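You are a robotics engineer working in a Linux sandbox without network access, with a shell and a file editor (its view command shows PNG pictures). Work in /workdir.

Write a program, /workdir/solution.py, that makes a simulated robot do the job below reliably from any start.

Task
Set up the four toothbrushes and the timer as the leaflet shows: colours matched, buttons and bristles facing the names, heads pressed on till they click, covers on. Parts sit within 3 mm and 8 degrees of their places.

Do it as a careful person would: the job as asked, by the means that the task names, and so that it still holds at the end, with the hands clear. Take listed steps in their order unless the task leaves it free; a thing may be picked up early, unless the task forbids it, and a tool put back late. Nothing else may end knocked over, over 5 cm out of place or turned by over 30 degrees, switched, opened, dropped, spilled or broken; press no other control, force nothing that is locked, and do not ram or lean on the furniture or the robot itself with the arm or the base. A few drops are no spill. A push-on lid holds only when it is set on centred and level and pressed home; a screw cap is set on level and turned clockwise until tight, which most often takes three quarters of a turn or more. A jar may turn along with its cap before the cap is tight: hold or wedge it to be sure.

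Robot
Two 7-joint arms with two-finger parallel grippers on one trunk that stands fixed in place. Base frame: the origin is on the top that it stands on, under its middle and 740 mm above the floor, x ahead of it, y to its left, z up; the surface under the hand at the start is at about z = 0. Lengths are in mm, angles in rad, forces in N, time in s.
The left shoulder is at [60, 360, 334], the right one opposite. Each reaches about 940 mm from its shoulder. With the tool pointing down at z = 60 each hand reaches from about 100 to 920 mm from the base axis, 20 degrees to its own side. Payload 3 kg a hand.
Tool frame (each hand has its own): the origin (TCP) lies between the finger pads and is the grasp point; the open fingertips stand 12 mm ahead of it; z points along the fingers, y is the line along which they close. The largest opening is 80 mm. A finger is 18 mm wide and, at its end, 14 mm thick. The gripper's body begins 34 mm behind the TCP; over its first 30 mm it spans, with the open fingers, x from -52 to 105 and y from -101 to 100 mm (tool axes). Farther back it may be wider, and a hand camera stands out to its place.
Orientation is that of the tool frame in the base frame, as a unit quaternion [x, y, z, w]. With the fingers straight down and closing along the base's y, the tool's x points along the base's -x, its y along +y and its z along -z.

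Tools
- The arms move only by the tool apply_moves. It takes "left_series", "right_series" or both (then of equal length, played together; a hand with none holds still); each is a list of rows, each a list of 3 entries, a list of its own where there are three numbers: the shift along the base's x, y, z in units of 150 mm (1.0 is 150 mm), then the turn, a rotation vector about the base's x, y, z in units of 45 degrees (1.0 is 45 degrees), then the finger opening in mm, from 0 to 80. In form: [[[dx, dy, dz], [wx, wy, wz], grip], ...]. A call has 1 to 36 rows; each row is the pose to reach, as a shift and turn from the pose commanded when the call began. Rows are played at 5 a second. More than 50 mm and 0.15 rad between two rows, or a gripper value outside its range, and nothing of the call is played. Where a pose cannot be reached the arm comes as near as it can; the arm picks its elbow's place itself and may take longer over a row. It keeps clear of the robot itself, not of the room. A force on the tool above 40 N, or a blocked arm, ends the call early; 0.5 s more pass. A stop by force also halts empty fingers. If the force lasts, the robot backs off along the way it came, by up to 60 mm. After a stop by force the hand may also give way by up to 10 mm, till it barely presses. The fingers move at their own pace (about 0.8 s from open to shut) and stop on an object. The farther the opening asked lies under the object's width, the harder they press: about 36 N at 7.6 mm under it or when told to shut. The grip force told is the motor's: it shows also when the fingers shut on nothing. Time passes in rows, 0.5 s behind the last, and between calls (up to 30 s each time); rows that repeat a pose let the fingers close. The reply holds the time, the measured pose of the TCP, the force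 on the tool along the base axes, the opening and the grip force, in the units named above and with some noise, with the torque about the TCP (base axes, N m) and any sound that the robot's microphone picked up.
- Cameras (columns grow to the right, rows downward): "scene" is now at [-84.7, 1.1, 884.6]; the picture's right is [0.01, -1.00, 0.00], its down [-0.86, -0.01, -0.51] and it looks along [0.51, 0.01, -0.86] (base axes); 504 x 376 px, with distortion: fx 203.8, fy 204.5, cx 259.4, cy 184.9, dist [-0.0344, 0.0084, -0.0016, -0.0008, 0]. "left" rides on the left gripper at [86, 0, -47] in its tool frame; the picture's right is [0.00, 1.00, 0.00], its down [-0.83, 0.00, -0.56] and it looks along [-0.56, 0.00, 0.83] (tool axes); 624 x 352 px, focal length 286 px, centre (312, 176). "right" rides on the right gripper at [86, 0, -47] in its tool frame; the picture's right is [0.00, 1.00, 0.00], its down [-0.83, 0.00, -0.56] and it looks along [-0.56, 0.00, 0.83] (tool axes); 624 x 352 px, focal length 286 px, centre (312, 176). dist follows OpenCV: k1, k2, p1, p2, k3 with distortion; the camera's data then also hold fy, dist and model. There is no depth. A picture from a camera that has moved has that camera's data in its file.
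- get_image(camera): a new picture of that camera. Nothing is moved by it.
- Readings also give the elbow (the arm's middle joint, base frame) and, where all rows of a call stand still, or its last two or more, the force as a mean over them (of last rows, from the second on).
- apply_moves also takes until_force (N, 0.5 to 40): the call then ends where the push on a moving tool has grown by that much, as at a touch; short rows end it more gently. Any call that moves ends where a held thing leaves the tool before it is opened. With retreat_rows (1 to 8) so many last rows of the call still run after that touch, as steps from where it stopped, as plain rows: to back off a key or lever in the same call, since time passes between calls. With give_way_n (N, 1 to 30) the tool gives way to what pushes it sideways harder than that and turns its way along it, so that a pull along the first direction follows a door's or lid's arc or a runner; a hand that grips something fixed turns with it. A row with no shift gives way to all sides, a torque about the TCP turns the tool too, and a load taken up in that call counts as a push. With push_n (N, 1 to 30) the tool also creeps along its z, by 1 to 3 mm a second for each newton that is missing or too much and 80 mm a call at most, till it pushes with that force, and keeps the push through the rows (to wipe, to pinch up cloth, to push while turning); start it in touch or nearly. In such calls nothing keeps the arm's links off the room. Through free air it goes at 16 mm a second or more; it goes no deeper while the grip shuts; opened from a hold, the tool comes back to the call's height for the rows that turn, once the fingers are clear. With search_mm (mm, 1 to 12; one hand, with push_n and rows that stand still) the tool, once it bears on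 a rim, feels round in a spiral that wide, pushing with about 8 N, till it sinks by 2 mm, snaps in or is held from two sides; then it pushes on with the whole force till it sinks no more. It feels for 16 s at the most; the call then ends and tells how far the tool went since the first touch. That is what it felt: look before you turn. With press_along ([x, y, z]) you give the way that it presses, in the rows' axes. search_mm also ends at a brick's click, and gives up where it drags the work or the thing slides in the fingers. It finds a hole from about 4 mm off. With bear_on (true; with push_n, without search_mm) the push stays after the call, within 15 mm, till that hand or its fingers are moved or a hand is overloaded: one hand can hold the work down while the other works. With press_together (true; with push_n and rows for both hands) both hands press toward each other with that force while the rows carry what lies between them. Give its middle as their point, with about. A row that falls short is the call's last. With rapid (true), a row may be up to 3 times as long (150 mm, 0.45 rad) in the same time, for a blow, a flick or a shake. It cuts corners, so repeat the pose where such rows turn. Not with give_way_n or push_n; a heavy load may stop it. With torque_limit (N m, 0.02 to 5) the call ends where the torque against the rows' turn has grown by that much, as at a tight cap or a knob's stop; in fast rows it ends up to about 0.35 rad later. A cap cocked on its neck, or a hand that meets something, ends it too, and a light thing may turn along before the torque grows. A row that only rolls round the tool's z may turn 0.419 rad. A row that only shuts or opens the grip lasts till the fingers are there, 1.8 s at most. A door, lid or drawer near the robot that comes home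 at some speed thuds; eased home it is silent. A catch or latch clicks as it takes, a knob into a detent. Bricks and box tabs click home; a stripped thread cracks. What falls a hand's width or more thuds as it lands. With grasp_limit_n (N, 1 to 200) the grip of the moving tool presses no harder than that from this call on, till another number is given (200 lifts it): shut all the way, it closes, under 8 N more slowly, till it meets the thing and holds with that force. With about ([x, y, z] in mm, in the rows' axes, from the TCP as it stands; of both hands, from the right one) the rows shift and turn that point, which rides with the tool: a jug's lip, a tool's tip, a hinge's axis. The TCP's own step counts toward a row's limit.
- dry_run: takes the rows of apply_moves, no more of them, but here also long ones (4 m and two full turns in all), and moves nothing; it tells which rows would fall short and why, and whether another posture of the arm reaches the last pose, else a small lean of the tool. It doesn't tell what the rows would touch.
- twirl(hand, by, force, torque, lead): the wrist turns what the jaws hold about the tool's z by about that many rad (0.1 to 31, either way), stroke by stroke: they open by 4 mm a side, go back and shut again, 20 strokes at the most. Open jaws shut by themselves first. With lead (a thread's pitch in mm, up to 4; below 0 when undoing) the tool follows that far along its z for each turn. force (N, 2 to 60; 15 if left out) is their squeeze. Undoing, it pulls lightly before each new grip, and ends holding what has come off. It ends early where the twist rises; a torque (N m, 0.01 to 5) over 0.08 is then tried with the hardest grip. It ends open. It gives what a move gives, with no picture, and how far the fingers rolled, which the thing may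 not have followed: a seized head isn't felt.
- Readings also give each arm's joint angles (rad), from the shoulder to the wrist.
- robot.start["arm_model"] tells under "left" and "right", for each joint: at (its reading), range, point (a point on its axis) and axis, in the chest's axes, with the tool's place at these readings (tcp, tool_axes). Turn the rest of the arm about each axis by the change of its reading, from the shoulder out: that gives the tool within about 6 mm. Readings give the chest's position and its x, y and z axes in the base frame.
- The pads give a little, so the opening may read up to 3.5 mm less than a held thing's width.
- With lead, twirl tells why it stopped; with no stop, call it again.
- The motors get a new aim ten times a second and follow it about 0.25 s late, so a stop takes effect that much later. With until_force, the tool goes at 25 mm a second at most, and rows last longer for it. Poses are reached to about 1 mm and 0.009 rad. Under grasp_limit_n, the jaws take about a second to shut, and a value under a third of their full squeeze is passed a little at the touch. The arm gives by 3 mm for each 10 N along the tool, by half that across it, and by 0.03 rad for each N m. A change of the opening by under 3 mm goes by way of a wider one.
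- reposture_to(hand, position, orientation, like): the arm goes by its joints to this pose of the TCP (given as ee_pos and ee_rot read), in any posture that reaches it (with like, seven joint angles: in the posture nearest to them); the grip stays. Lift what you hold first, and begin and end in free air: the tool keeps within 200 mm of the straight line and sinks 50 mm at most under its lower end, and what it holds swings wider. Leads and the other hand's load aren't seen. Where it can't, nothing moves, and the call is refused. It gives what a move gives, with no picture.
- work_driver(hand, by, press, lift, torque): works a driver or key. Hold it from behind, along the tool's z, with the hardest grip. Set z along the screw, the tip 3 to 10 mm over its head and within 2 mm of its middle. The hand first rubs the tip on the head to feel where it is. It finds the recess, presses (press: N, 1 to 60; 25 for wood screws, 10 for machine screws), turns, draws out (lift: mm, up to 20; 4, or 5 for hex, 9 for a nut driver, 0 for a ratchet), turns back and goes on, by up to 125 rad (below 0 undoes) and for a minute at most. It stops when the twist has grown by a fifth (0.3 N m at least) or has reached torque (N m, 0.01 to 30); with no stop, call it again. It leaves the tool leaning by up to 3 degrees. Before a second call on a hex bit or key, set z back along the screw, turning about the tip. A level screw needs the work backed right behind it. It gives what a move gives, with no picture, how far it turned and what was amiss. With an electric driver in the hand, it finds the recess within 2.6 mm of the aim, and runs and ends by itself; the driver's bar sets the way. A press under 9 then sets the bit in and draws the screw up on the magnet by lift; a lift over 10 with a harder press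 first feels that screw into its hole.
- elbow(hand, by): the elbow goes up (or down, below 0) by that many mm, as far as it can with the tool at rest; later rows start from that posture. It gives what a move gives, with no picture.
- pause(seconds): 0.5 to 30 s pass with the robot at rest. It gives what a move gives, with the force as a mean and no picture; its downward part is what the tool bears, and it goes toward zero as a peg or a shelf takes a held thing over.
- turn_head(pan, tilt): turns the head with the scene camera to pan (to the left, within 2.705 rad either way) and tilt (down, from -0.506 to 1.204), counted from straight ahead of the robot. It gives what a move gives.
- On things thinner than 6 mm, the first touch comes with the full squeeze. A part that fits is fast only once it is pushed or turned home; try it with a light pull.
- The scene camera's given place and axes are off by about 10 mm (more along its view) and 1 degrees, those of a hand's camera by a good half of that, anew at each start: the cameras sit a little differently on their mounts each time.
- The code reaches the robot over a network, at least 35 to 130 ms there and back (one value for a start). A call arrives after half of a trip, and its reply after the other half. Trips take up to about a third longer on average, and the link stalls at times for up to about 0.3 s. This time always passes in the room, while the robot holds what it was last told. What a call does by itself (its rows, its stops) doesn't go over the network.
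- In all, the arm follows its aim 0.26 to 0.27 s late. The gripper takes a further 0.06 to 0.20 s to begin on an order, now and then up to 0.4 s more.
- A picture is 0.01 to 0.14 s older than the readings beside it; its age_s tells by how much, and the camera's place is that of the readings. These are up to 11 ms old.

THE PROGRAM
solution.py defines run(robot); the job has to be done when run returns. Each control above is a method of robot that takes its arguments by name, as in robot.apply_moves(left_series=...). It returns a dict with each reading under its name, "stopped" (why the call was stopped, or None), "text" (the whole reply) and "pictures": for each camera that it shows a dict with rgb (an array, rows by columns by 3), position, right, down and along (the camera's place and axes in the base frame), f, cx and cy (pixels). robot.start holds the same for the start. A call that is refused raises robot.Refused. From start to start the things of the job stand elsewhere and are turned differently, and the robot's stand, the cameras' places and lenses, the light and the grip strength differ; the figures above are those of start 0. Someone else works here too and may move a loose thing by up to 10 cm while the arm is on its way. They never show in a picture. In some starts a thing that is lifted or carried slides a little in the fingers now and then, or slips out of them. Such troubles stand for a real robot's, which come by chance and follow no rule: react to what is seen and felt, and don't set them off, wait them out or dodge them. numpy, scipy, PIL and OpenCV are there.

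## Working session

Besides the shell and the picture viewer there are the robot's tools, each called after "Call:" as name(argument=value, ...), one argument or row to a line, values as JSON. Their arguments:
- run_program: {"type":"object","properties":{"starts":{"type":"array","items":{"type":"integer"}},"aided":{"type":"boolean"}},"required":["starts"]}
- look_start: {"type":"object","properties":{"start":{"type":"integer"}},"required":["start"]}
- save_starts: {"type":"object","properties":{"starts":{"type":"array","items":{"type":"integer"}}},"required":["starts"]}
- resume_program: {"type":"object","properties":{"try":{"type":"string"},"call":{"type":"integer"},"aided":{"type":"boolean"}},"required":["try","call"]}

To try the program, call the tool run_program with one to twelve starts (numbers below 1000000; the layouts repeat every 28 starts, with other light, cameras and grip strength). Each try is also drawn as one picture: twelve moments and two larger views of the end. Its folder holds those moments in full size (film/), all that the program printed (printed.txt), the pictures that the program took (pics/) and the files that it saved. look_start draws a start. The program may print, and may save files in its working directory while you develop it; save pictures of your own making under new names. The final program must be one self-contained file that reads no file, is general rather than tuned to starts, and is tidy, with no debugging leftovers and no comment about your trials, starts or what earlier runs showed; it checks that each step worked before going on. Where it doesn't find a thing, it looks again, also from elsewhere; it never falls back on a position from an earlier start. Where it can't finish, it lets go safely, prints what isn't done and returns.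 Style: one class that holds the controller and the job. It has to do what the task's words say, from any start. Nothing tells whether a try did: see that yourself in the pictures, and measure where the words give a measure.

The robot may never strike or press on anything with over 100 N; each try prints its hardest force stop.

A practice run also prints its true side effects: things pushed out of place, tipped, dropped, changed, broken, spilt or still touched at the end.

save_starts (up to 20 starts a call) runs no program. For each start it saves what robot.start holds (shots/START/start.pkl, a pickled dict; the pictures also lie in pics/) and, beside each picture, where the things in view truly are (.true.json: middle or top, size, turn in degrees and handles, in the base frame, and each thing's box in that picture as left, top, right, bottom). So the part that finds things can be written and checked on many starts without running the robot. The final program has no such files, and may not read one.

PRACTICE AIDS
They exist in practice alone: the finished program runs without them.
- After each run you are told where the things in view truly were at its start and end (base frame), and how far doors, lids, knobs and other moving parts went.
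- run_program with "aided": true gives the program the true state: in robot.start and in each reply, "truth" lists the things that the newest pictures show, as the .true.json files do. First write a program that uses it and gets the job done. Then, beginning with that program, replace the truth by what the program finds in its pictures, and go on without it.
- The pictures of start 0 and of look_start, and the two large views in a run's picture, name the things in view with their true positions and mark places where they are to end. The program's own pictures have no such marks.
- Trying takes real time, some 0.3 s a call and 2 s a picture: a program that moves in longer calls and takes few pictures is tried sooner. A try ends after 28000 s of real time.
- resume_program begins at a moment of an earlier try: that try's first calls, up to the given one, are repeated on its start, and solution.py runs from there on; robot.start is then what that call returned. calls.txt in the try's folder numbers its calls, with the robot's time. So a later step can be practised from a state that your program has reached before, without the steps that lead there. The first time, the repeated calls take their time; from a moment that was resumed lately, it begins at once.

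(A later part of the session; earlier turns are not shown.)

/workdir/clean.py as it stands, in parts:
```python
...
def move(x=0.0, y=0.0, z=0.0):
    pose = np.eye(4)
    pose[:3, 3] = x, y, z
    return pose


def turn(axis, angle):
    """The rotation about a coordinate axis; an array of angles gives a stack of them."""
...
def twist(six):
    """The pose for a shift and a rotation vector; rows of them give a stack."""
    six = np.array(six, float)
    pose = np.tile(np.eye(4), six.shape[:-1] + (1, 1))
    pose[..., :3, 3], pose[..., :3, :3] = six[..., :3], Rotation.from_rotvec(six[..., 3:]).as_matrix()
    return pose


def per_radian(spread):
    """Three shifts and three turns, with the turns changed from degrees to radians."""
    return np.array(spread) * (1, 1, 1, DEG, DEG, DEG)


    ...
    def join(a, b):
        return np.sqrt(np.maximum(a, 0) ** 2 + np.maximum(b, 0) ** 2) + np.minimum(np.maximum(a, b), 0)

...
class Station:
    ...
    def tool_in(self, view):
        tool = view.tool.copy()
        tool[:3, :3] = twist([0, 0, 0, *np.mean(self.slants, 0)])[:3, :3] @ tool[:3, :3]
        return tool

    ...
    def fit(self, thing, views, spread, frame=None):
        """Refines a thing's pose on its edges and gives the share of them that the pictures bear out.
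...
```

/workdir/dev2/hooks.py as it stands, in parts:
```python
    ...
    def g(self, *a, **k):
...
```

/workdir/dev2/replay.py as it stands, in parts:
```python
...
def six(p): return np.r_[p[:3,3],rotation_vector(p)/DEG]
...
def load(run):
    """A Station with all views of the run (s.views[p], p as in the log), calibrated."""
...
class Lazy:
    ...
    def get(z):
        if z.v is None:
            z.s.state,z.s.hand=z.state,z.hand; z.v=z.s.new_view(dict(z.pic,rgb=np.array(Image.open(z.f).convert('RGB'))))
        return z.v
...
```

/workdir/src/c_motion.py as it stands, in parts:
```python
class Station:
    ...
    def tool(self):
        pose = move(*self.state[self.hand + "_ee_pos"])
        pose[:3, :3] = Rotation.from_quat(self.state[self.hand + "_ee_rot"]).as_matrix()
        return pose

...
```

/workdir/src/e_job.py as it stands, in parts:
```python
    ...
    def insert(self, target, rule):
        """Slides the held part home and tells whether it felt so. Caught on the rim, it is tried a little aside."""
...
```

View /tmp/a.png

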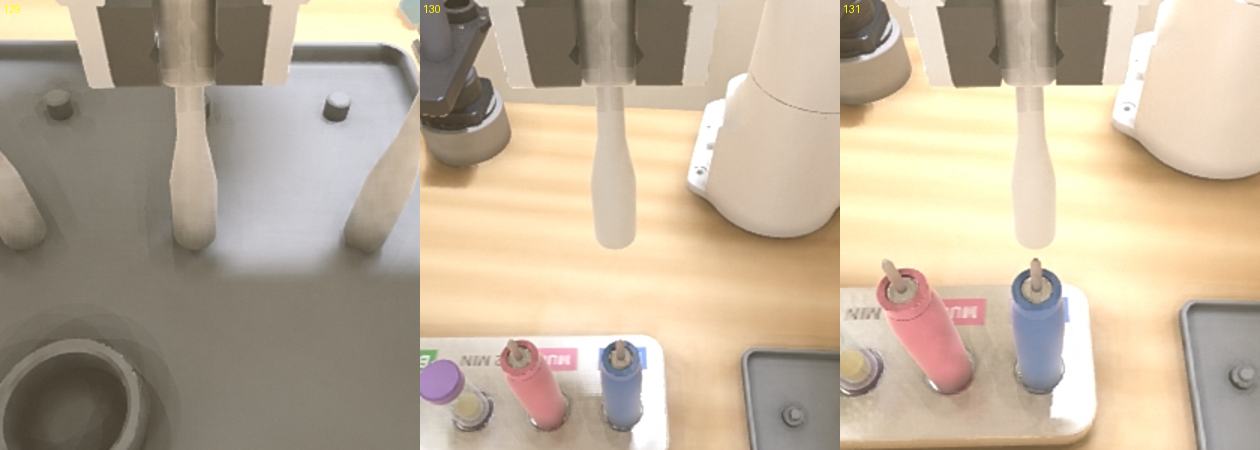

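```bash
cd /workdir; cat > dev2/holds.py <<'E'
import sys,glob,re,os,numpy as np
n=0
for run in sorted(glob.glob('/workdir/runs/0[23]*')):
    if not os.path.exists(run+'/log.txt'): continue
    kind=None
    for l in open(run+'/log.txt'):
        w=l.split()
        if not w: continue
        if w[0]=='plan': kind=w[-2]; g=re.search(r"'\[(.*?)\]'",l)[1]
        if w[2:3]==['hold'] and kind==sys.argv[1]:
            n+=1
            u=re.search(r'used (\S+) (\S+)',l)
            if float(u[1])>0: print(run.split('/')[-1],w[1],w[4],re.search(r'fit (\[.*?\])',l)[1].replace('-0.0','0').replace('0.0','0'),'g',' '.join('%.0f'%float(x) for x in g.split()[2:]),l[l.find('TRUE'):].strip() if 'TRUE' in l else '')
print(n)
E
python3 dev2/holds.py head | cut -c1-140
```

```text
020_start0 p97 0.52 [0.1 1.1 -0.5 0.7 0.1 0] g 70 0 -0 90 TRUE d[ 0.1 -0.4 -0.8] yaw 14.0
020_start0 p104 0.56 [0.1 2.1 -2.3 1.6 -0.2 0] g 70 0 -0 90 TRUE d[ 0.1  0.7 -3.2] yaw 13.0
020_start12 p90 0.45 [-0.3 1.1 -1.7 0.8 -0.1 0] g 70 0 -0 90 TRUE d[ 0.3  0.5 -1.1] yaw 1.0 tilt 1
020_start14 p117 0.47 [0.3 -0.8 -0.9 -0.6 -0.2 0] g 70 -12 -12 -89 TRUE d[-164.4  -39.2   37.4] yaw -167.0
020_start19 p110 0.48 [0 0.9 -3.0 0.7 0.1 0] g 70 -0 -0 -90 TRUE d[ 0.9 -0.5  4.1] yaw -118.0 tilt 1
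020_start19 p111 0.67 [-0.2 -2.6 -4.3 -2.1 0.1 0] g 70 -0 -0 -90 TRUE d[ 0.2 -0.3 -0.4] yaw -118.0 tilt 2
020_start3 p105 0.46 [0.1 0.9 -1.1 0.7 0 0] g 70 -12 12 89 TRUE d[37.3 42.5 37. ] yaw 48.0
021_start177 p117 0.56 [-0.2 1.0 -1.3 0.7 0.2 0] g 70 0 -0 90 TRUE d[ 0.5  0.  -1.6] yaw -158.0 tilt 1
021_start177 p131 0.53 [0.4 -1.2 0.6 -1.1 -0.1 0] g 70 24 -24 88 TRUE d[-0.2 -0.4  0.8] yaw -158.0
021_start206 p96 0.60 [0.1 1.0 -1.5 0.7 0 0] g 70 -12 12 89 TRUE d[-172.9  238.7  238.6] yaw -90.0
021_start206 p97 0.52 [0.1 0.7 -1.7 0.5 -0.1 0] g 70 -12 12 89 TRUE d[-173.2  239.7  165.9] yaw -90.0
021_start206 p103 0.54 [0.5 1.3 -2.0 1.0 -0.2 0] g 70 -12 12 89 TRUE d[-0.4  0.3 -2.3] yaw 17.0
021_start235 p102 0.55 [0.1 2.6 -2.7 1.9 -0.1 0] g 70 0 -0 90 TRUE d[ 0.3 -0.6 -2.7] yaw 180.0
021_start235 p103 0.57 [0 0.8 -1.3 0.5 0 0] g 70 0 -0 90 TRUE d[ 0.3 -1.1 -4.4] yaw 180.0 tilt 2
021_start235 p124 0.53 [-0.1 -1.4 -0.9 -1.2 -0.2 0] g 70 -12 -12 -89 TRUE d[-168.9    2.1   37.9] yaw 180.0
021_start60 p90 0.58 [0.2 1.0 -0.7 0.7 -0.3 0] g 70 0 -0 90 TRUE d[-0.2 -0.2 -0.5] yaw 129.0
021_start89 p97 0.38 [0 -1.1 -1.5 -0.9 -0.2 0] g 70 -0 -0 -90 TRUE d[ 0.3 -0.1 -1.2] yaw 44.0 tilt 1
022_start295 p115 0.53 [0.2 -1.1 -0.7 -0.8 -0.3 0] g 70 -12 -12 -89 TRUE d[ 0.1 -0.  -1. ] yaw -116.0
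022_start295 p116 0.52 [0 -1.1 -1.1 -0.9 0 0] g 70 -12 -12 -89 TRUE d[-0.5  0.9 -2.1] yaw -116.0 tilt 1
022_start353 p149 0.55 [-0.1 5.0 4.0 4.0 0.2 0] g 70 0 -0 90 TRUE d[-1.4 -0.3 -3.6] yaw 114.0 tilt 3
022_start353 p181 0.42 [0.1 -4.5 -0.1 -3.7 0 0] g 70 11 12 -89 TRUE d[  1.9   1.  110.2] yaw 114.0
022_start353 p219 0.43 [0.5 -3.9 4.3 -3.2 -0.2 0] g 70 -0 0 -90 TRUE d[  1.7   1.1 114.4] yaw 115.0
022_start443 p142 0.58 [-0.4 -2.1 -2.5 -1.8 0.3 0] g 70 -0 -0 -90 TRUE d[-0.1 -0.2 -2.4] yaw -85.0 tilt 1
022_start443 p149 0.57 [0.2 -1.5 -1.6 -1.2 0.1 0] g 70 -0 -0 -90 TRUE d[  3.1 -54.9 108.3] yaw -85.0 tilt 1
022_start443 p157 0.61 [0 -1.0 -0.9 -0.8 0 0] g 70 -12 -12 -89 TRUE d[  13.3 -166.3   37. ] yaw -85.0 tilt 1
022_start443 p164 0.50 [-0.3 -1.2 -0.5 -1.0 0.3 0] g 70 -24 -24 -88 TRUE d[-0.2  0.5 -0.2] yaw -86.0
022_start472 p130 0.42 [-0.5 -1.9 -0.3 -1.5 0.3 0] g 70 -24 -24 -88 TRUE d[-0.8  0.4 -0.4] yaw -90.0 tilt 1
022_start472 p140 0.60 [-0.1 -0.6 1.4 -0.6 0.2 0] g 70 -24 24 88 TRUE d[ -1.  -56.  111.2] yaw -90.0 tilt 1
023_start1014 p92 0.48 [-0.6 1.5 -2.8 1.1 0.2 0] g 70 0 -0 90 
023_start1014 p106 0.46 [0.4 -1.4 -0.3 -1.2 -0.3 0] g 70 -12 -12 -89 
023_start1019 p90 0.62 [0 2.5 -3.6 1.9 0.2 0] g 70 0 -0 90 
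023_start1029 p96 0.58 [0.1 -1.3 -1.2 -1.0 0 0] g 70 -0 -0 -90 
023_start1029 p103 0.57 [-0.3 -1.0 1.7 -0.9 0.1 0] g 70 -12 12 89 
023_start1029 p104 0.59 [0.1 1.1 -2.4 0.9 0 0] g 70 -12 12 89 
023_start1031 p96 0.50 [-0.3 -1.9 -2.4 -1.5 0.2 0] g 70 -0 -0 -90 
023_start1031 p103 0.49 [-0.1 -2.0 -2.2 -1.7 0 0] g 70 -0 -0 -90 
023_start1031 p104 0.54 [0 -0.7 -1.1 -0.6 -0.1 0] g 70 -0 -0 -90 
023_start1031 p110 0.49 [0.3 -0.7 -3.8 -0.6 -0.1 0] g 70 -12 -12 -89 
023_start1031 p111 0.51 [-0.1 -0.9 -0.9 -0.7 0.1 0] g 70 -12 -12 -89 
023_start1034 p89 0.46 [-0.2 -0.2 1.3 -0.1 0 0] g 70 12 12 -89 
025_start3025 p123 0.50 [0.1 -2.5 -6.0 -1.9 0.1 0] g 70 -12 12 89 
025_start3025 p130 0.36 [0.1 -1.1 -1.2 -0.8 -0.1 0] g 70 -12 -12 -89 
025_start3025 p131 0.43 [0 -1.1 -1.1 -0.8 -0.1 0] g 70 -12 -12 -89 
025_start3027 p89 0.62 [0 0 -4.1 -0.1 0.1 0] g 70 0 -0 90 
025_start3027 p90 0.66 [0 -0.1 -1.3 -0.2 0 0] g 70 0 -0 90 
025_start3027 p103 0.39 [0 -3.1 -4.4 -2.6 0.3 0] g 70 -12 12 89 
025_start3027 p104 0.59 [-0.1 1.0 -2.4 0.7 0 0] g 70 -12 12 89 
025_start3027 p110 0.43 [0 -0.8 -4.4 -0.7 0.1 0] g 70 -12 12 89 
025_start3029 p104 0.40 [0.1 -1.0 -0.7 -0.8 0 0] g 70 -0 -0 -90 
025_start3029 p110 0.48 [-0.2 -1.7 -1.9 -1.5 0.2 0] g 70 -0 -0 -90 
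025_start3029 p111 0.45 [-0.1 1.0 1.7 0.8 0.1 0] g 70 -0 -0 -90 
025_start3029 p118 0.37 [0.3 -1.1 -0.8 -0.9 -0.1 0] g 70 -0 -0 -90 
025_start3039 p90 0.48 [0.3 -1.6 -1.3 -1.2 -0.3 0] g 70 -12 -12 -89 
025_start3042 p127 0.40 [0 0 1.5 0 0.1 0] g 70 24 24 -88 
025_start3043 p144 0.39 [0.1 -1.5 1.8 -1.4 0 0] g 70 -47 47 81 
025_start3043 p207 0.34 [-0.1 -0.9 1.0 -0.9 0 0] g 69 -47 47 81 
026_start3028 p95 0.55 [0.4 1.1 -1.7 0.9 -0.3 0] g 70 0 -0 90 
026_start3028 p118 0.46 [-0.1 -2.5 -8.9 -2.0 0 0] g 70 -12 -12 -89 
026_start3041 p94 0.59 [-0.1 2.0 -2.3 1.6 0.1 0] g 70 0 -0 90 
026_start3041 p95 0.59 [-0.1 0.7 -1.1 0.5 0.1 0] g 70 0 -0 90 
026_start3041 p101 0.57 [0 1.5 -2.2 1.1 0.1 0] g 70 -12 12 89 
026_start3041 p102 0.54 [0 0.6 -1.2 0.4 0 0] g 70 -12 12 89 
026_start3043 p95 0.54 [0.2 -1.4 -0.9 -1.1 0 0] g 70 -12 -12 -89 
027_start4004 p114 0.46 [0.1 1.8 -2.3 1.3 -0.1 0] g 70 0 -0 90 TRUE d[ 0.2  0.9 -2.5] yaw 13.0
027_start4004 p120 0.43 [-0.1 1.2 -2.7 0.9 0.1 0] g 70 -12 12 89 TRUE d[ 0.2  0.8 -3.3] yaw 14.0
027_start4014 p188 0.55 [-0.5 0.7 -1.2 0.4 0.3 0] g 70 -12 12 89 TRUE d[-173.9  238.5  238.6] yaw -90.0
027_start4016 p270 0.58 [-0.4 0.8 -1.6 0.5 0.3 0] g 70 -12 12 89 TRUE d[ 0.6  0.8 -1.5] yaw 0.0 tilt 1
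027_start4016 p278 0.52 [0.6 0.2 -1.1 0.2 -0.4 0] g 70 -12 12 89 TRUE d[112.7   1.5  37. ] yaw 0.0
027_start4016 p285 0.54 [0.2 0.3 -1.2 0.1 -0.1 0] g 70 -12 12 89 TRUE d[167.7   2.7  36.7] yaw 0.0
028_start4016 p132 0.56 [-0.2 0.4 -1.6 0.2 0.1 0] g 70 -12 12 89 TRUE d[-0.4 -0.  -1.7] yaw 0.0
028_start4016 p140 0.53 [0 0.1 -1.3 0 0.1 0] g 70 -12 12 89 TRUE d[112.2   0.8  37. ] yaw 0.0
028_start4028 p147 0.49 [0.1 -0.7 -5.3 -0.6 0 0] g 70 -12 -12 -89 TRUE d[-0.3  0.3  0.3] yaw -90.0 tilt 1
028_start4033 p168 0.38 [-0.3 -1.4 -1.1 -1.1 0.2 0] g 70 -12 -12 -89 TRUE d[-116.8  297.4  166.9] yaw -90.0
028_start4033 p182 0.38 [0.1 -1.1 -0.5 -0.9 -0.1 0] g 70 -12 -12 -89 TRUE d[-0.7 -0.7 -0.9] yaw -54.0
028_start4035 p116 0.56 [-0.3 0.4 -1.1 0.1 0.1 0] g 70 -12 12 89 TRUE d[37.2 41.5 36.4] yaw 48.0
028_start4037 p141 0.37 [-0.4 -1.0 -1.0 -0.9 0.3 0] g 70 -0 -0 -90 TRUE d[ 0.  -0.1 -1.1] yaw 44.0 tilt 1
028_start4037 p148 0.44 [0.5 -1.7 -1.5 -1.4 -0.4 0] g 70 -0 -0 -90 TRUE d[-0.4 -0.5 -1.9] yaw 44.0
028_start4037 p181 0.47 [0.1 -1.3 -0.2 -1.1 -0.1 0] g 70 -0 0 -90 TRUE d[-0.1  0.4 -0.5] yaw 60.0
028_start4037 p232 0.61 [-0.3 2.1 -2.3 1.5 0.2 0] g 70 0 0 90 TRUE d[ -1.3   0.4 107.5] yaw 47.0 tilt 1
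028_start4037 p239 0.61 [-0.1 -0.9 1.3 -0.8 0.1 0] g 72 -1 1 90 TRUE d[ 0.3 -0.2 -1.3] yaw -90.0 tilt 1
028_start4037 p246 0.32 [-0.4 4.5 -0.6 3.5 0.3 0] g 70 -0 -0 -90 TRUE d[ 7.1 -4.4 -5.9] yaw 59.0 tilt 26
028_start4037 p247 0.33 [0.3 4.6 -0.2 3.6 -0.2 0] g 70 -0 -0 -90 TRUE d[ 5.3 -2.7 -5.3] yaw 60.0 tilt 22
034_start6013 p121 0.53 [0.3 -1.7 -1.7 -1.3 -0.1 0] g 70 -12 -12 -89 
034_start6017 p89 0.36 [-0.8 -0.6 -0.8 -0.5 0.6 0] g 70 -12 -12 -89 
034_start6017 p90 0.36 [0.4 -1.4 -1.4 -1.1 -0.3 0] g 70 -12 -12 -89 
034_start6040 p110 0.50 [-0.5 0.5 -1.2 0.3 0.4 0] g 70 -12 12 89 
034_start6070 p92 0.46 [0 0.8 -0.9 0.5 0.1 0] g 70 0 -0 90 
034_start6085 p110 0.42 [0.1 -2.8 -2.6 -2.2 -0.1 0] g 70 -12 -12 -89 
034_start6085 p117 0.57 [-0.3 0.7 -1.0 0.6 -0.1 0] g 70 0 -0 90 
034_start6087 p89 0.48 [-0.5 1.4 -2.2 1.0 0.2 0] g 70 0 -0 90 
034_start6087 p90 0.50 [-0.3 1.6 -2.3 1.2 0.3 0] g 70 0 -0 90 
034_start6098 p89 0.42 [-0.3 2.3 -3.0 1.7 0.3 0] g 70 0 -0 90 
034_start6098 p90 0.44 [-0.1 1.1 -1.9 0.8 0.1 0] g 70 0 -0 90 
035_start4045 p150 0.61 [-0.4 1.0 0.7 0.6 0.4 0] g 70 -12 12 90 TRUE d[  56.7 -105.3  -22.9] yaw -164.0
035_start4045 p221 0.37 [-0.3 -5.3 -2.5 -4.2 0.1 0] g 70 -12 12 89 TRUE d[  53.4 -101.7  -26.8] yaw -167.0
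035_start4045 p222 0.43 [0.1 -5.3 1.3 -4.1 -0.1 0] g 70 -12 12 89 TRUE d[-9.1 93.4 35.6] yaw -90.0
035_start4051 p148 0.59 [-0.2 -0.8 2.5 -0.7 0.2 0] g 70 -24 24 88 TRUE d[ 87.9 -97.9 -93. ] yaw -118.0
035_start4051 p155 0.44 [0 -0.1 -1.9 -0.2 0 0] g 70 -47 47 81 TRUE d[-27.1 -50.   35.4] yaw -118.0
035_start4055 p130 0.58 [0 -2.2 -2.3 -1.9 0 0] g 70 -0 -0 -90 TRUE d[-0.4  0.3 -3.3] yaw -85.0
035_start4055 p131 0.57 [0 -1.1 -1.4 -0.9 -0.1 0] g 70 -0 -0 -90 TRUE d[-1.2 -0.3 -4.5] yaw -86.0 tilt 2
035_start4055 p142 0.38 [0.2 3.9 1.3 2.9 -0.2 0] g 74 2 2 -90 TRUE d[-0.2  0.1 -3.3] yaw 120.0 tilt 6
035_start4055 p148 0.44 [-0.1 5.4 0.9 4.1 0 0] g 72 -0 0 -90 TRUE d[ 0.3 -0.4 -3.7] yaw 120.0 tilt 8
035_start4055 p154 0.43 [0.4 5.4 2.5 4.2 -0.2 0] g 72 -4 -3 -90 TRUE d[-0.   0.3 -2.5] yaw 120.0 tilt 7
035_start4055 p160 0.43 [0.1 4.2 0.1 3.4 -0.1 0] g 69 -7 -6 -90 TRUE d[-0.3  0.  -3.3] yaw 150.0 tilt 8
035_start4055 p166 0.42 [0.2 4.0 -0.2 3.2 -0.1 0] g 70 -10 -9 -90 TRUE d[ 0.3  0.6 -4.2] yaw 150.0 tilt 9
035_start4055 p172 0.44 [0.2 4.5 1.8 3.6 -0.2 0] g 70 -12 -11 -90 TRUE d[-0.1  0.6 -3.2] yaw 150.0 tilt 9
035_start4055 p178 0.31 [0.6 4.8 4.1 3.9 -0.7 -0.1] g 68 -15 -14 -89 TRUE d[ 2.4  5.3 -3.8] yaw 150.0 tilt 26
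035_start4055 p184 0.32 [0.2 2.3 1.3 2.0 -0.3 -0.1] g 65 -19 -16 -89 TRUE d[ 2.2  5.2 -1.5] yaw 150.0 tilt 22
035_start4055 p185 0.34 [-0.1 2.2 -1.0 1.9 0 -0.1] g 65 -19 -16 -89 TRUE d[ 2.5  4.3 -3.3] yaw 150.0 tilt 21
035_start4059 p136 0.47 [-0.2 -1.3 -1.1 -1.0 0.4 0] g 70 -12 -12 -89 TRUE d[-0.7 -0.7 -1.2] yaw -101.0
035_start4059 p137 0.54 [0 -1.7 -1.8 -1.4 0.1 0] g 70 -12 -12 -89 TRUE d[-0.9 -0.4 -2.9] yaw -101.0 tilt 1
035_start4059 p150 0.45 [-0.2 -1.2 -1.0 -1.0 0.3 0] g 70 -12 -12 -89 TRUE d[ -33.2 -164.6  109.7] yaw -101.0 tilt 1
711
```

```bash
cd /workdir; for k in handle timer cover; do echo "## $k"; python3 dev2/holds.py $k | grep -v '^03[4]\|^02[3-6]' | cut -c1-130 | tail -32; done
```

```text
## handle
022_start413 p223 0.60 [-0.1 1.4 -1.7 0.5 0.6 1.0] g 119 -16 9 119 TRUE d[ 1.4 -2.  -2.1] yaw -100.0 tilt 2
022_start443 p64 0.77 [0.7 -1.1 0.8 -0.3 -0.3 0.3] g 119 -12 12 89 TRUE d[-0.3  0.2  0.8] yaw -85.0
022_start472 p63 0.68 [-0.8 -0.7 0.8 -0.2 0.2 -0.1] g 119 -12 12 89 TRUE d[-0.6 -0.   0.3] yaw -90.0
027_start4004 p29 0.36 [0.8 -1.0 0.7 -0.4 -0.3 1.8] g 119 4 15 -30 TRUE d[-0.4 -0.4  0.9] yaw 12.0
027_start4011 p43 0.55 [-0.3 0 -1.8 0 0 0.6] g 113 -35 15 131 TRUE d[ 0.2 -0.2 -0.4] yaw 138.0
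027_start4012 p50 0.64 [0.5 -0.3 1.2 -0.1 -0.3 0.2] g 113 -20 26 73 TRUE d[0.1 0.4 1. ] yaw -127.0
027_start4014 p63 0.54 [-0.3 -1.4 0.1 -0.6 0.2 1.5] g 119 -12 -12 -89 TRUE d[-0.3 -0.7  0.1] yaw 9.0
027_start4014 p77 0.65 [0.3 1.0 1.1 0.5 0 -0.8] g 113 -12 28 44 TRUE d[-0.3  0.1  1.4] yaw 16.0
027_start4016 p48 0.37 [0.7 -0.9 0.5 -0.3 -0.3 -0.3] g 119 4 15 -30 TRUE d[-0.4 -0.   0.3] yaw 3.0
027_start4016 p81 0.66 [-0.2 1.4 -0.1 0.9 0.1 0] g 113 24 -24 88 TRUE d[ 0.4 -0.7 -0.5] yaw 0.0
027_start4026 p100 0.61 [-1.9 0.9 0.3 0.4 0.9 -2.3] g 113 64 -8 153 TRUE d[-0.8  0.3  0.2] yaw 31.0 tilt 1
027_start4026 p108 0.72 [0.9 -0.4 0.7 -0.1 -0.4 -0.2] g 113 -20 26 73 TRUE d[-0.1  0.5  1.2] yaw -170.0
027_start4030 p63 0.72 [-2.4 -1.6 0.2 -0.8 1.2 -0.4] g 113 -64 -8 -153 TRUE d[-1.3 -0.2  0.3] yaw 17.0 tilt 1
028_start4016 p69 0.64 [0.8 -0.6 1.1 -0.3 -0.5 -1.1] g 113 -12 28 44 TRUE d[-0.3  0.1  0.8] yaw -1.0
028_start4026 p56 0.73 [0.7 -1.6 -2.5 -0.8 -0.4 0.1] g 113 -54 42 94 TRUE d[ 0.3 -0.1 -0.3] yaw 129.0 tilt 1
028_start4028 p84 0.67 [-0.5 -1.9 -2.1 -1.0 0.2 1.4] g 113 -20 26 73 TRUE d[-0.1  0.1 -0.2] yaw -88.0 tilt 1
028_start4035 p55 0.67 [-0.2 -1.7 0 -0.6 0.2 -6.7] g 113 -24 24 88 TRUE d[ 0.4 -0.2 -0.3] yaw 41.0
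028_start4035 p69 0.64 [-1.8 0 0.7 0.1 1.0 0.2] g 113 35 -15 131 TRUE d[-1.  -0.3  0.4] yaw 48.0 tilt 1
028_start4037 p88 0.53 [1.0 -0.7 -0.6 -0.5 -0.8 0.2] g 65 24 88 -24 TRUE d[0.  0.7 0.1] yaw 0.0 tilt 90
028_start4037 p102 0.55 [0.6 1.2 0.2 0.5 -0.2 1.8] g 113 -4 30 15 TRUE d[0.3 0.2 0.1] yaw 42.0
035_start4026 p82 0.10 [-2.8 5.4 0.6 4.2 2.6 0.1] g 65 85 35 -111 TRUE d[ 0.9 -1.2 -1.2] yaw 90.0 tilt 4
035_start4026 p83 0.06 [1.1 2.8 0 1.5 -0.4 0.1] g 65 85 35 -111 TRUE d[ 1.3 -1.6 -2.2] yaw 90.0 tilt 4
035_start4026 p90 0.73 [0.5 -0.5 1.0 -0.1 -0.4 -0.3] g 113 -20 26 73 TRUE d[0.  0.6 0.7] yaw -170.0 tilt 1
035_start4026 p96 0.48 [0.6 1.5 -0.5 0.8 -0.5 -1.7] g 113 -35 15 131 TRUE d[ 0.6  0.1 -0.5] yaw -172.0 tilt 1
035_start4026 p124 0.52 [0 1.5 -3.6 0.7 0 -2.1] g 119 -8 14 60 TRUE d[-0.7 -0.8 -1. ] yaw -163.0 tilt 1
035_start4041 p56 0.67 [-1.0 -4.2 -2.5 -2.2 0.6 1.5] g 113 -20 26 73 TRUE d[ 0.1 -0.1 -0.4] yaw -157.0 tilt 2
035_start4045 p36 0.72 [0.8 -0.9 0.7 -0.2 -0.5 -0.1] g 113 -24 24 88 TRUE d[-0.3  0.8  0.2] yaw -163.0 tilt 1
035_start4045 p62 0.53 [-0.4 -0.7 0.9 -0.3 0.3 0.4] g 113 -35 15 131 TRUE d[-0.7  0.7  0.4] yaw -163.0
035_start4045 p69 0.68 [-0.2 1.5 0.3 1.1 0.1 -0.3] g 113 24 -24 88 TRUE d[ 0.3 -0.4 -0. ] yaw -164.0
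035_start4050 p68 0.59 [1.0 0.9 0.1 0.5 -0.6 0.2] g 113 16 -27 59 TRUE d[-0.5 -1.   0.3] yaw -179.0 tilt 1
035_start4059 p66 0.56 [-1.1 -0.4 -0.1 -0.2 0.6 -0.2] g 113 -31 18 117 TRUE d[-0.4  0.1 -0.8] yaw -101.0 tilt 1
739
## timer
020_start1 p26 0.52 [-0.4 -1.1 0.8 -1.3 0.1 0] g 38 -69 -69 -69 TRUE d[ 0.6 -0.9 -0.9] yaw -135.0 tilt 90
020_start1 p38 0.66 [-0.3 -1.3 0.1 -0.3 0.2 0] g 86 -39 -51 -68 TRUE d[-0.8 -0.7  0.5] yaw 130.0
020_start19 p22 0.60 [-0.8 2.2 -2.4 0.9 0.1 0] g 86 0 -0 135 TRUE d[-1.   1.  -0.2] yaw 163.0 tilt 1
020_start22 p22 0.68 [-1.3 0.8 -0.3 0.6 0.9 0] g 86 43 -6 160 TRUE d[-0.5  0.3 -0.2] yaw 141.0 tilt 1
020_start3 p22 0.56 [0.9 -0.9 1.6 -0.5 -0.5 0] g 86 58 -16 140 TRUE d[0.7 0.  1.9] yaw -68.0 tilt 1
021_start235 p22 0.51 [3.0 -4.0 -0.5 -2.6 -2.1 0] g 86 -16 9 119 TRUE d[-0.8  0.9  1.7] yaw -53.0 tilt 4
021_start57 p32 0.47 [0.1 0.7 1.0 1.9 -0.1 0] g 18 -58 -58 -76 TRUE d[-1.8 -0.3 -2.5] yaw 90.0 tilt 90
021_start89 p29 0.83 [-0.4 0.1 1.4 0.1 0.2 0] g 86 8 60 -14 TRUE d[-0.5  0.3  1.6] yaw -146.0 tilt 1
022_start295 p22 0.77 [-1.3 -1.2 1.4 -0.7 0.9 0] g 86 12 -44 28 TRUE d[-1.3  0.6  0.7] yaw 93.0 tilt 1
022_start295 p23 0.77 [-1.3 -1.0 0.9 -0.6 0.9 0] g 86 12 -44 28 TRUE d[0.1 0.1 1.1] yaw 93.0 tilt 1
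022_start353 p38 0.54 [0.2 -0.8 1.4 -0.8 -0.1 0] g 38 -69 -69 -69 TRUE d[-0.6 -1.1 -0.4] yaw 0.0 tilt 91
022_start353 p45 0.63 [-1.4 -1.2 -0.4 -0.7 0.8 0] g 86 -47 -47 -81 TRUE d[-0.4  0.3  0.3] yaw -85.0 tilt 1
022_start413 p94 0.55 [-2.1 0.3 -1.1 0 1.4 0] g 86 0 -0 180 TRUE d[-2.3  0.8 -1.5] yaw -9.0 tilt 2
022_start413 p107 0.56 [1.9 0 -1.3 0.2 -1.1 0] g 86 0 -0 30 TRUE d[-1.6  1.4 -1.7] yaw 112.0 tilt 2
022_start413 p120 0.48 [2.1 -0.7 -1.7 -0.2 -1.3 0] g 86 0 -0 15 TRUE d[ 0.4 -2.2 -1.4] yaw -83.0 tilt 1
022_start413 p127 0.55 [-1.2 -1.9 -1.2 -1.4 0.7 0] g 86 -0 -0 -135 TRUE d[-1.2  1.6 -1.3] yaw -83.0 tilt 3
022_start413 p140 0.44 [-3.7 -0.1 -3.1 -0.6 2.1 0] g 87 2 2 -135 TRUE d[ 1.8 -1.4 -1.5] yaw 112.0 tilt 1
022_start413 p147 0.47 [-2.6 0.2 -1.4 -0.1 1.7 0] g 86 -0 -0 -165 TRUE d[ 0.5 -1.7 -1.5] yaw 102.0 tilt 2
022_start413 p160 0.51 [-2.4 1.4 -2.2 0.6 1.5 0] g 87 2 -0 -165 TRUE d[ 2.1 -1.3 -1.2] yaw 147.0 tilt 1
022_start413 p167 0.51 [-2.2 -0.8 -1.2 -0.7 1.3 0] g 86 -0 -0 -150 TRUE d[ 1.9 -1.1 -1.2] yaw 138.0 tilt 2
022_start413 p181 0.51 [-2.2 1.4 -3.1 0.5 1.3 0] g 87 2 0 -150 TRUE d[-0.8 -1.7 -1.7] yaw 57.0 tilt 1
022_start413 p188 0.45 [-2.0 0.3 -1.1 -0.1 1.2 0] g 86 20 5 -149 TRUE d[-1.3 -1.1 -1.4] yaw 63.0 tilt 1
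022_start413 p195 0.45 [-0.2 0 -2.6 -0.1 0.1 0] g 87 21 5 -149 TRUE d[-0.3 -1.8 -1.8] yaw 78.0 tilt 2
022_start413 p202 0.53 [-2.4 -0.2 -0.7 -0.3 1.6 0] g 86 0 -0 180 TRUE d[-0.7 -2.  -1.2] yaw 77.0 tilt 3
027_start4011 p22 0.50 [-1.6 2.8 -2.8 1.6 0.7 0] g 86 0 -0 150 TRUE d[-0.4  0.3  0.2] yaw -132.0 tilt 2
028_start4026 p22 0.73 [0 -0.4 1.5 -0.1 0 0] g 86 0 30 0 TRUE d[-0.3 -0.4  1.4] yaw 126.0
028_start4033 p46 0.46 [0.3 -0.6 1.2 -0.6 -0.3 0] g 38 -69 -69 -69 TRUE d[ 1.  -1.1 -0.3] yaw -135.0 tilt 91
028_start4035 p23 0.62 [1.8 -0.3 1.0 -0.1 -1.1 0] g 86 58 -16 140 TRUE d[-0.7 -0.2  1.1] yaw -98.0 tilt 1
035_start4026 p22 0.72 [-0.3 -1.2 2.2 -0.9 0.1 0] g 86 0 30 0 TRUE d[-0.2  0.4  2.2] yaw 126.0 tilt 1
035_start4026 p29 0.64 [-0.3 0.9 0.8 0.6 0.2 0] g 86 -0 -0 -165 TRUE d[-0.4 -0.6  0.8] yaw 128.0 tilt 1
225
## cover
021_start206 p124 0.59 [-0.2 -0.1 1.3 0 0.2 0] g 24 0 15 0 TRUE d[-0.5  0.2  0.9] yaw 17.0
021_start235 p137 0.59 [0.7 -0.1 1.4 -0.2 -1.0 0] g 24 0 -0 180 TRUE d[ 0.8 -0.3  1.4] yaw 180.0
021_start235 p164 0.70 [0 -1.2 0 -2.2 0.1 0] g 31 -24 -24 -88 TRUE d[-0.2  1.3 -0.1] yaw 180.0
021_start30 p137 0.61 [-1.8 -0.1 -0.5 -0.1 3.8 0] g 24 0 -0 180 TRUE d[ 0.9 -0.  -0.4] yaw 164.0 tilt 1
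021_start30 p163 0.65 [-1.4 0 -0.4 0 2.4 0] g 31 0 -0 180 TRUE d[-0.9  0.5 -0.1] yaw -16.0
021_start30 p170 0.56 [0 -1.3 -5.0 -3.5 0 0] g 24 35 35 -85 TRUE d[ 0.3  0.1 -1.4] yaw 164.0 tilt 3
021_start42 p121 0.67 [-0.3 0.2 1.4 0.1 0.4 0] g 24 0 -0 0 TRUE d[0.7 0.3 2. ] yaw 14.0
021_start42 p134 0.62 [0.2 0 -1.3 0 -0.5 0] g 31 0 45 0 TRUE d[-0.2  0.3 -1.1] yaw 13.0
021_start42 p141 0.69 [0 0.1 -1.3 0.1 -0.2 0] g 31 0 45 0 TRUE d[ 0.3  0.5 -1.4] yaw -150.0
021_start57 p177 0.53 [0.9 0 1.4 0 -1.5 0] g 24 0 45 0 TRUE d[-0.3  0.3  1.2] yaw 126.0
021_start60 p124 0.58 [1.6 0.4 -0.2 0 -3.5 0] g 24 0 -0 0 TRUE d[ 0.8 -0.4 -1.1] yaw -51.0
021_start89 p124 0.66 [-1.6 0.2 -0.2 -0.1 3.5 0] g 24 0 -0 180 TRUE d[-0.9 -0.1 -0. ] yaw -136.0
021_start89 p138 0.56 [-0.5 -0.1 1.6 0 0.6 0] g 24 0 15 0 TRUE d[-0.1 -0.2  1.6] yaw 44.0
022_start265 p152 0.64 [-1.7 0.1 -0.5 -0.1 3.3 0] g 24 0 -0 180 TRUE d[-1.4  0.1 -0.8] yaw -163.0
022_start265 p167 0.62 [-1.6 0 -0.5 0 3.2 0] g 24 0 -0 180 TRUE d[-1.2 -0.2 -1.2] yaw -163.0
022_start265 p188 0.66 [0.6 -0.2 1.6 -0.1 -0.4 0] g 24 0 -0 180 TRUE d[-1.  -0.5  1.4] yaw 17.0 tilt 1
022_start265 p209 0.61 [0.7 -0.2 1.3 0 -0.6 0] g 24 0 -0 180 TRUE d[-0.7  0.2  1.4] yaw 17.0 tilt 1
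022_start265 p235 0.65 [0.5 -0.1 1.6 0.1 -0.2 0] g 24 0 -0 180 TRUE d[-0.9 -0.2  1.5] yaw 17.0
022_start295 p143 0.58 [-0.7 0 1.5 -0.1 1.0 0] g 24 0 -0 0 TRUE d[ 0.  -0.   1.3] yaw -116.0
022_start384 p170 0.59 [-0.4 0 1.2 0 0.9 0] g 24 0 -0 0 TRUE d[-0.3 -0.1  1.4] yaw -46.0
022_start384 p189 0.69 [-0.1 -0.1 1.4 0 0.2 0] g 24 0 -0 0 TRUE d[-0.3  0.5  1.2] yaw -46.0
022_start384 p203 0.61 [1.6 -0.5 -0.8 -0.2 -2.7 0] g 31 0 -0 0 TRUE d[-0.4  1.9 -0.6] yaw -46.0
022_start472 p148 0.60 [-0.2 -0.3 1.3 -0.1 0.4 0] g 24 0 -0 0 TRUE d[0.2 0.2 1.7] yaw -90.0
022_start472 p161 0.73 [-0.4 0 1.5 0 0.6 0] g 31 0 15 0 TRUE d[ 0.4 -0.6  0.7] yaw -90.0
022_start472 p188 0.63 [0.4 -0.2 1.1 -0.3 -0.9 0] g 24 0 -0 0 TRUE d[-0.4 -0.5  1.1] yaw -90.0 tilt 1
027_start4025 p200 0.43 [-0.2 0.1 1.5 0.1 0.2 0] g 24 0 -0 0 TRUE d[-0.4 -0.6  1.7] yaw -100.0
027_start4025 p201 0.47 [0 -0.2 -1.2 -0.1 0 0] g 24 0 -0 0 TRUE d[0.2 0.2 0.4] yaw -99.0 tilt 1
027_start4030 p196 0.64 [-0.1 0 1.3 0 0.2 0] g 24 0 15 0 TRUE d[-0.4  0.3  0.8] yaw 14.0
028_start4028 p168 0.71 [0 0 1.5 0 0 0] g 24 0 -0 0 TRUE d[0.5 0.5 0.8] yaw -90.0 tilt 1
028_start4035 p194 0.57 [-0.1 -1.4 -1.5 -1.9 0 0] g 31 35 35 -85 TRUE d[ 0.6 -1.  -2. ] yaw -133.0
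035_start4051 p175 0.56 [-0.1 -0.1 2.0 -0.1 0.1 0] g 24 0 15 0 TRUE d[ 0.4 -0.5  2.4] yaw 62.0
680
```

```bash
cd /workdir; cat > dev2/headhold.py <<'E'
import sys,re; sys.path.insert(0,'/workdir/dev2')
from replay import *
res={1.5:[],0.6:[],0.3:[]}
for run in sys.argv[1:]:
    s=load(run); head=[p for p in s.parts if p.kind=='head'][0]; kind=None; last=None; row=''
    for l in s.log:
        w=l.split()
        if not w: continue
        if w[0]=='plan': kind=w[-2]; ref=None
        if w[2:4]==['refine','head:white'] and kind=='head' and ref is None:
            last=(int(w[1][1:]),twist(per_radian(np.array(re.search(r'\[(.*?)\]',l)[1].split(),float))))
        if w[2:3]==['hold'] and kind=='head' and last and last[1][2,2]>.98:
            if ref is None:
                v=s.views[last[0]+1].get(); pose=inv(last[1])@s.tool_in(v); ref=pose@move(y=(inv(pose)@move(z=pose[Z,3]))[Y,3])
            v=s.views[int(w[1][1:])].get(); tool=s.tool_in(v); exp=tool@inv(ref); frame=tool@turn(Y,np.arctan2(*ref[Z,[X,Z]]))
            o=[]
            for sp in res:
                head.pose=exp; sup=s.fit(head,[v],(0.3,0.2,2,0.3,sp,0),frame); d=six(inv(exp)@head.pose); res[sp].append(np.r_[d,sup]); o.append('%.2f y%.1f z%.1f'%(sup,d[1],d[2]))
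            head.pose=None
            if max(abs(res[1.5][-1][1:3]))>1.5 or abs(res[.3][-1][2])>1.5: print(run[4:],w[1],' | '.join(o))
for sp in res: a=np.array(res[sp]); print(sp,len(a),np.sqrt((a**2).mean(0)),a[:,6].min())
E
python3 dev2/headhold.py $(ls runs | grep '^034\|035_start40\(41\|51\|59\)') 2>&1 | tail -50
```

```text
start6085 p110 0.40 y-2.0 z-1.8 | 0.38 y-1.2 z-1.1 | 0.37 y-0.7 z-0.8
start6085 p111 0.51 y-1.8 z-1.8 | 0.50 y-0.9 z-1.1 | 0.50 y-0.5 z-0.7
start6087 p90 0.50 y2.6 z-4.0 | 0.50 y2.0 z-3.3 | 0.44 y0.3 z-0.6
start6098 p89 0.42 y2.2 z-2.9 | 0.40 y1.3 z-1.6 | 0.37 y0.3 z0.0
start6098 p90 0.43 y2.8 z-3.9 | 0.42 y2.2 z-3.3 | 0.40 y1.2 z-2.1
start4051 p148 0.61 y-0.8 z2.3 | 0.60 y-0.7 z2.1 | 0.56 y-0.2 z0.4
start4051 p155 0.43 y0.0 z-1.6 | 0.44 y0.1 z-1.9 | 0.43 y0.1 z-1.6
start4059 p137 0.55 y-2.7 z-2.6 | 0.52 y-1.5 z-1.4 | 0.51 y-0.9 z-0.9
1.5 110 [0.29 0.7  0.9  0.56 0.24 0.   0.53] 0.2298926102994278
0.6 110 [0.28 0.52 0.75 0.36 0.24 0.   0.52] 0.22904931704759005
0.3 110 [0.28 0.33 0.55 0.17 0.23 0.   0.52] 0.230063193872638
```

```bash
cd /workdir; grep -c . runs/035_start4055/calls.txt; sed -n 712,719p runs/035_start4055/calls.txt | cut -c1-120; cat > solution.py <<'E'
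import numpy as np
def run(robot):
    s = robot.start
    for force in (14, 17, 20, 25, 30):
        rows = [[[0, 0, -2 * (k + 1) / 150], [0, 0, 0], 0] for k in range(7)]
        r = robot.apply_moves(right_series=rows, until_force=force)
        print(force, r["right_ee_pos"], r.get("heard"), r["right_opening"])
        if r.get("heard"): break
E
```

```text
925
712 953.6 s pause
713 953.8 s get_image
714 955.1 s apply_moves
715 956.0 s apply_moves
716 956.9 s apply_moves
717 957.8 s apply_moves
718 958.7 s apply_moves
719 962.5 s apply_moves
```

Call:
resume_program(
  try="035_start4055",
  call=715,
)

```text
start 4055: the program ran to its end; ended at 962 s after 3 calls; force stops 0; side effects: brush head is still touched; picture: runs/036_start4055/film.png
truly, at the start (base frame, mm): stone toothbrush stand middle [322.0, 101.0, 15.0], turned -85.0 degrees; blue toothbrush handle middle [403.0, 405.0, 78.0], turned -88.0 degrees; bristle cover middle [249.0, -360.0, 15.0], turned 125.0 degrees; pink toothbrush handle middle [399.0, 517.0, 78.0], turned -88.0 degrees; bristle cover middle [414.0, 118.0, 15.0], turned 21.0 degrees; green toothbrush handle middle [404.0, 349.0, 78.0], turned -88.0 degrees; bristle cover middle [207.0, -42.0, 15.0], turned 98.0 degrees; orange toothbrush handle middle [401.0, 461.0, 78.0], turned -88.0 degrees; bristle cover middle [228.0, -309.0, 15.0], turned 129.0 degrees; sand timer middle [424.0, 39.0, 47.0], turned -120.0 degrees; brush head middle [355.0, -101.0, 44.0], turned -90.0 degrees; brush head middle [355.0, -157.0, 44.0], turned -90.0 degrees; brush head middle [355.0, -213.0, 44.0], turned -90.0 degrees; brush head middle [355.0, -269.0, 44.0], turned -90.0 degrees; toothbrush leaflet middle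 [628.0, 145.0, 133.0], turned -89.0 degrees; handle tray middle [357.0, 432.0, 10.0], turned -88.0 degrees
truly, at the end (base frame, mm): stone toothbrush stand middle [322.0, 101.0, 15.0], turned -85.0 degrees; blue toothbrush handle middle [325.0, 215.0, 82.0], turned -88.0 degrees; blue marker ring middle [325.0, 216.0, 130.0], turned -131.0 degrees; bristle cover middle [249.0, -360.0, 15.0], turned 125.0 degrees; pink toothbrush handle middle [327.0, 159.0, 82.0], turned -86.0 degrees; pink marker ring middle [327.0, 158.0, 130.0], turned -85.0 degrees; green toothbrush handle middle [337.0, 46.0, 82.0], turned -85.0 degrees; bristle cover middle [207.0, -42.0, 15.0], turned 98.0 degrees; orange toothbrush handle middle [341.0, -10.0, 82.0], turned -85.0 degrees; bristle cover middle [228.0, -309.0, 15.0], turned 129.0 degrees; sand timer middle [332.0, 103.0, 55.0], turned -116.0 degrees; brush head middle [355.0, -101.0, 44.0], turned -90.0 degrees; brush head middle [322.0, 216.0, 174.0], turned -86.0 degrees; brush head middle [355.0, -213.0, 44.0], turned -90.0 degrees; brush head middle [355.0, -269.0, 44.0], turned -90.0 degrees; handle tray middle [357.0, 433.0, 10.0], turned -88.0 degrees
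14 [322.4, 213.8, 218.2] None 11.0
17 [322.7, 215.5, 209.4] None 11.0
20 [322.6, 216.0, 203.2] snap 11.0
```

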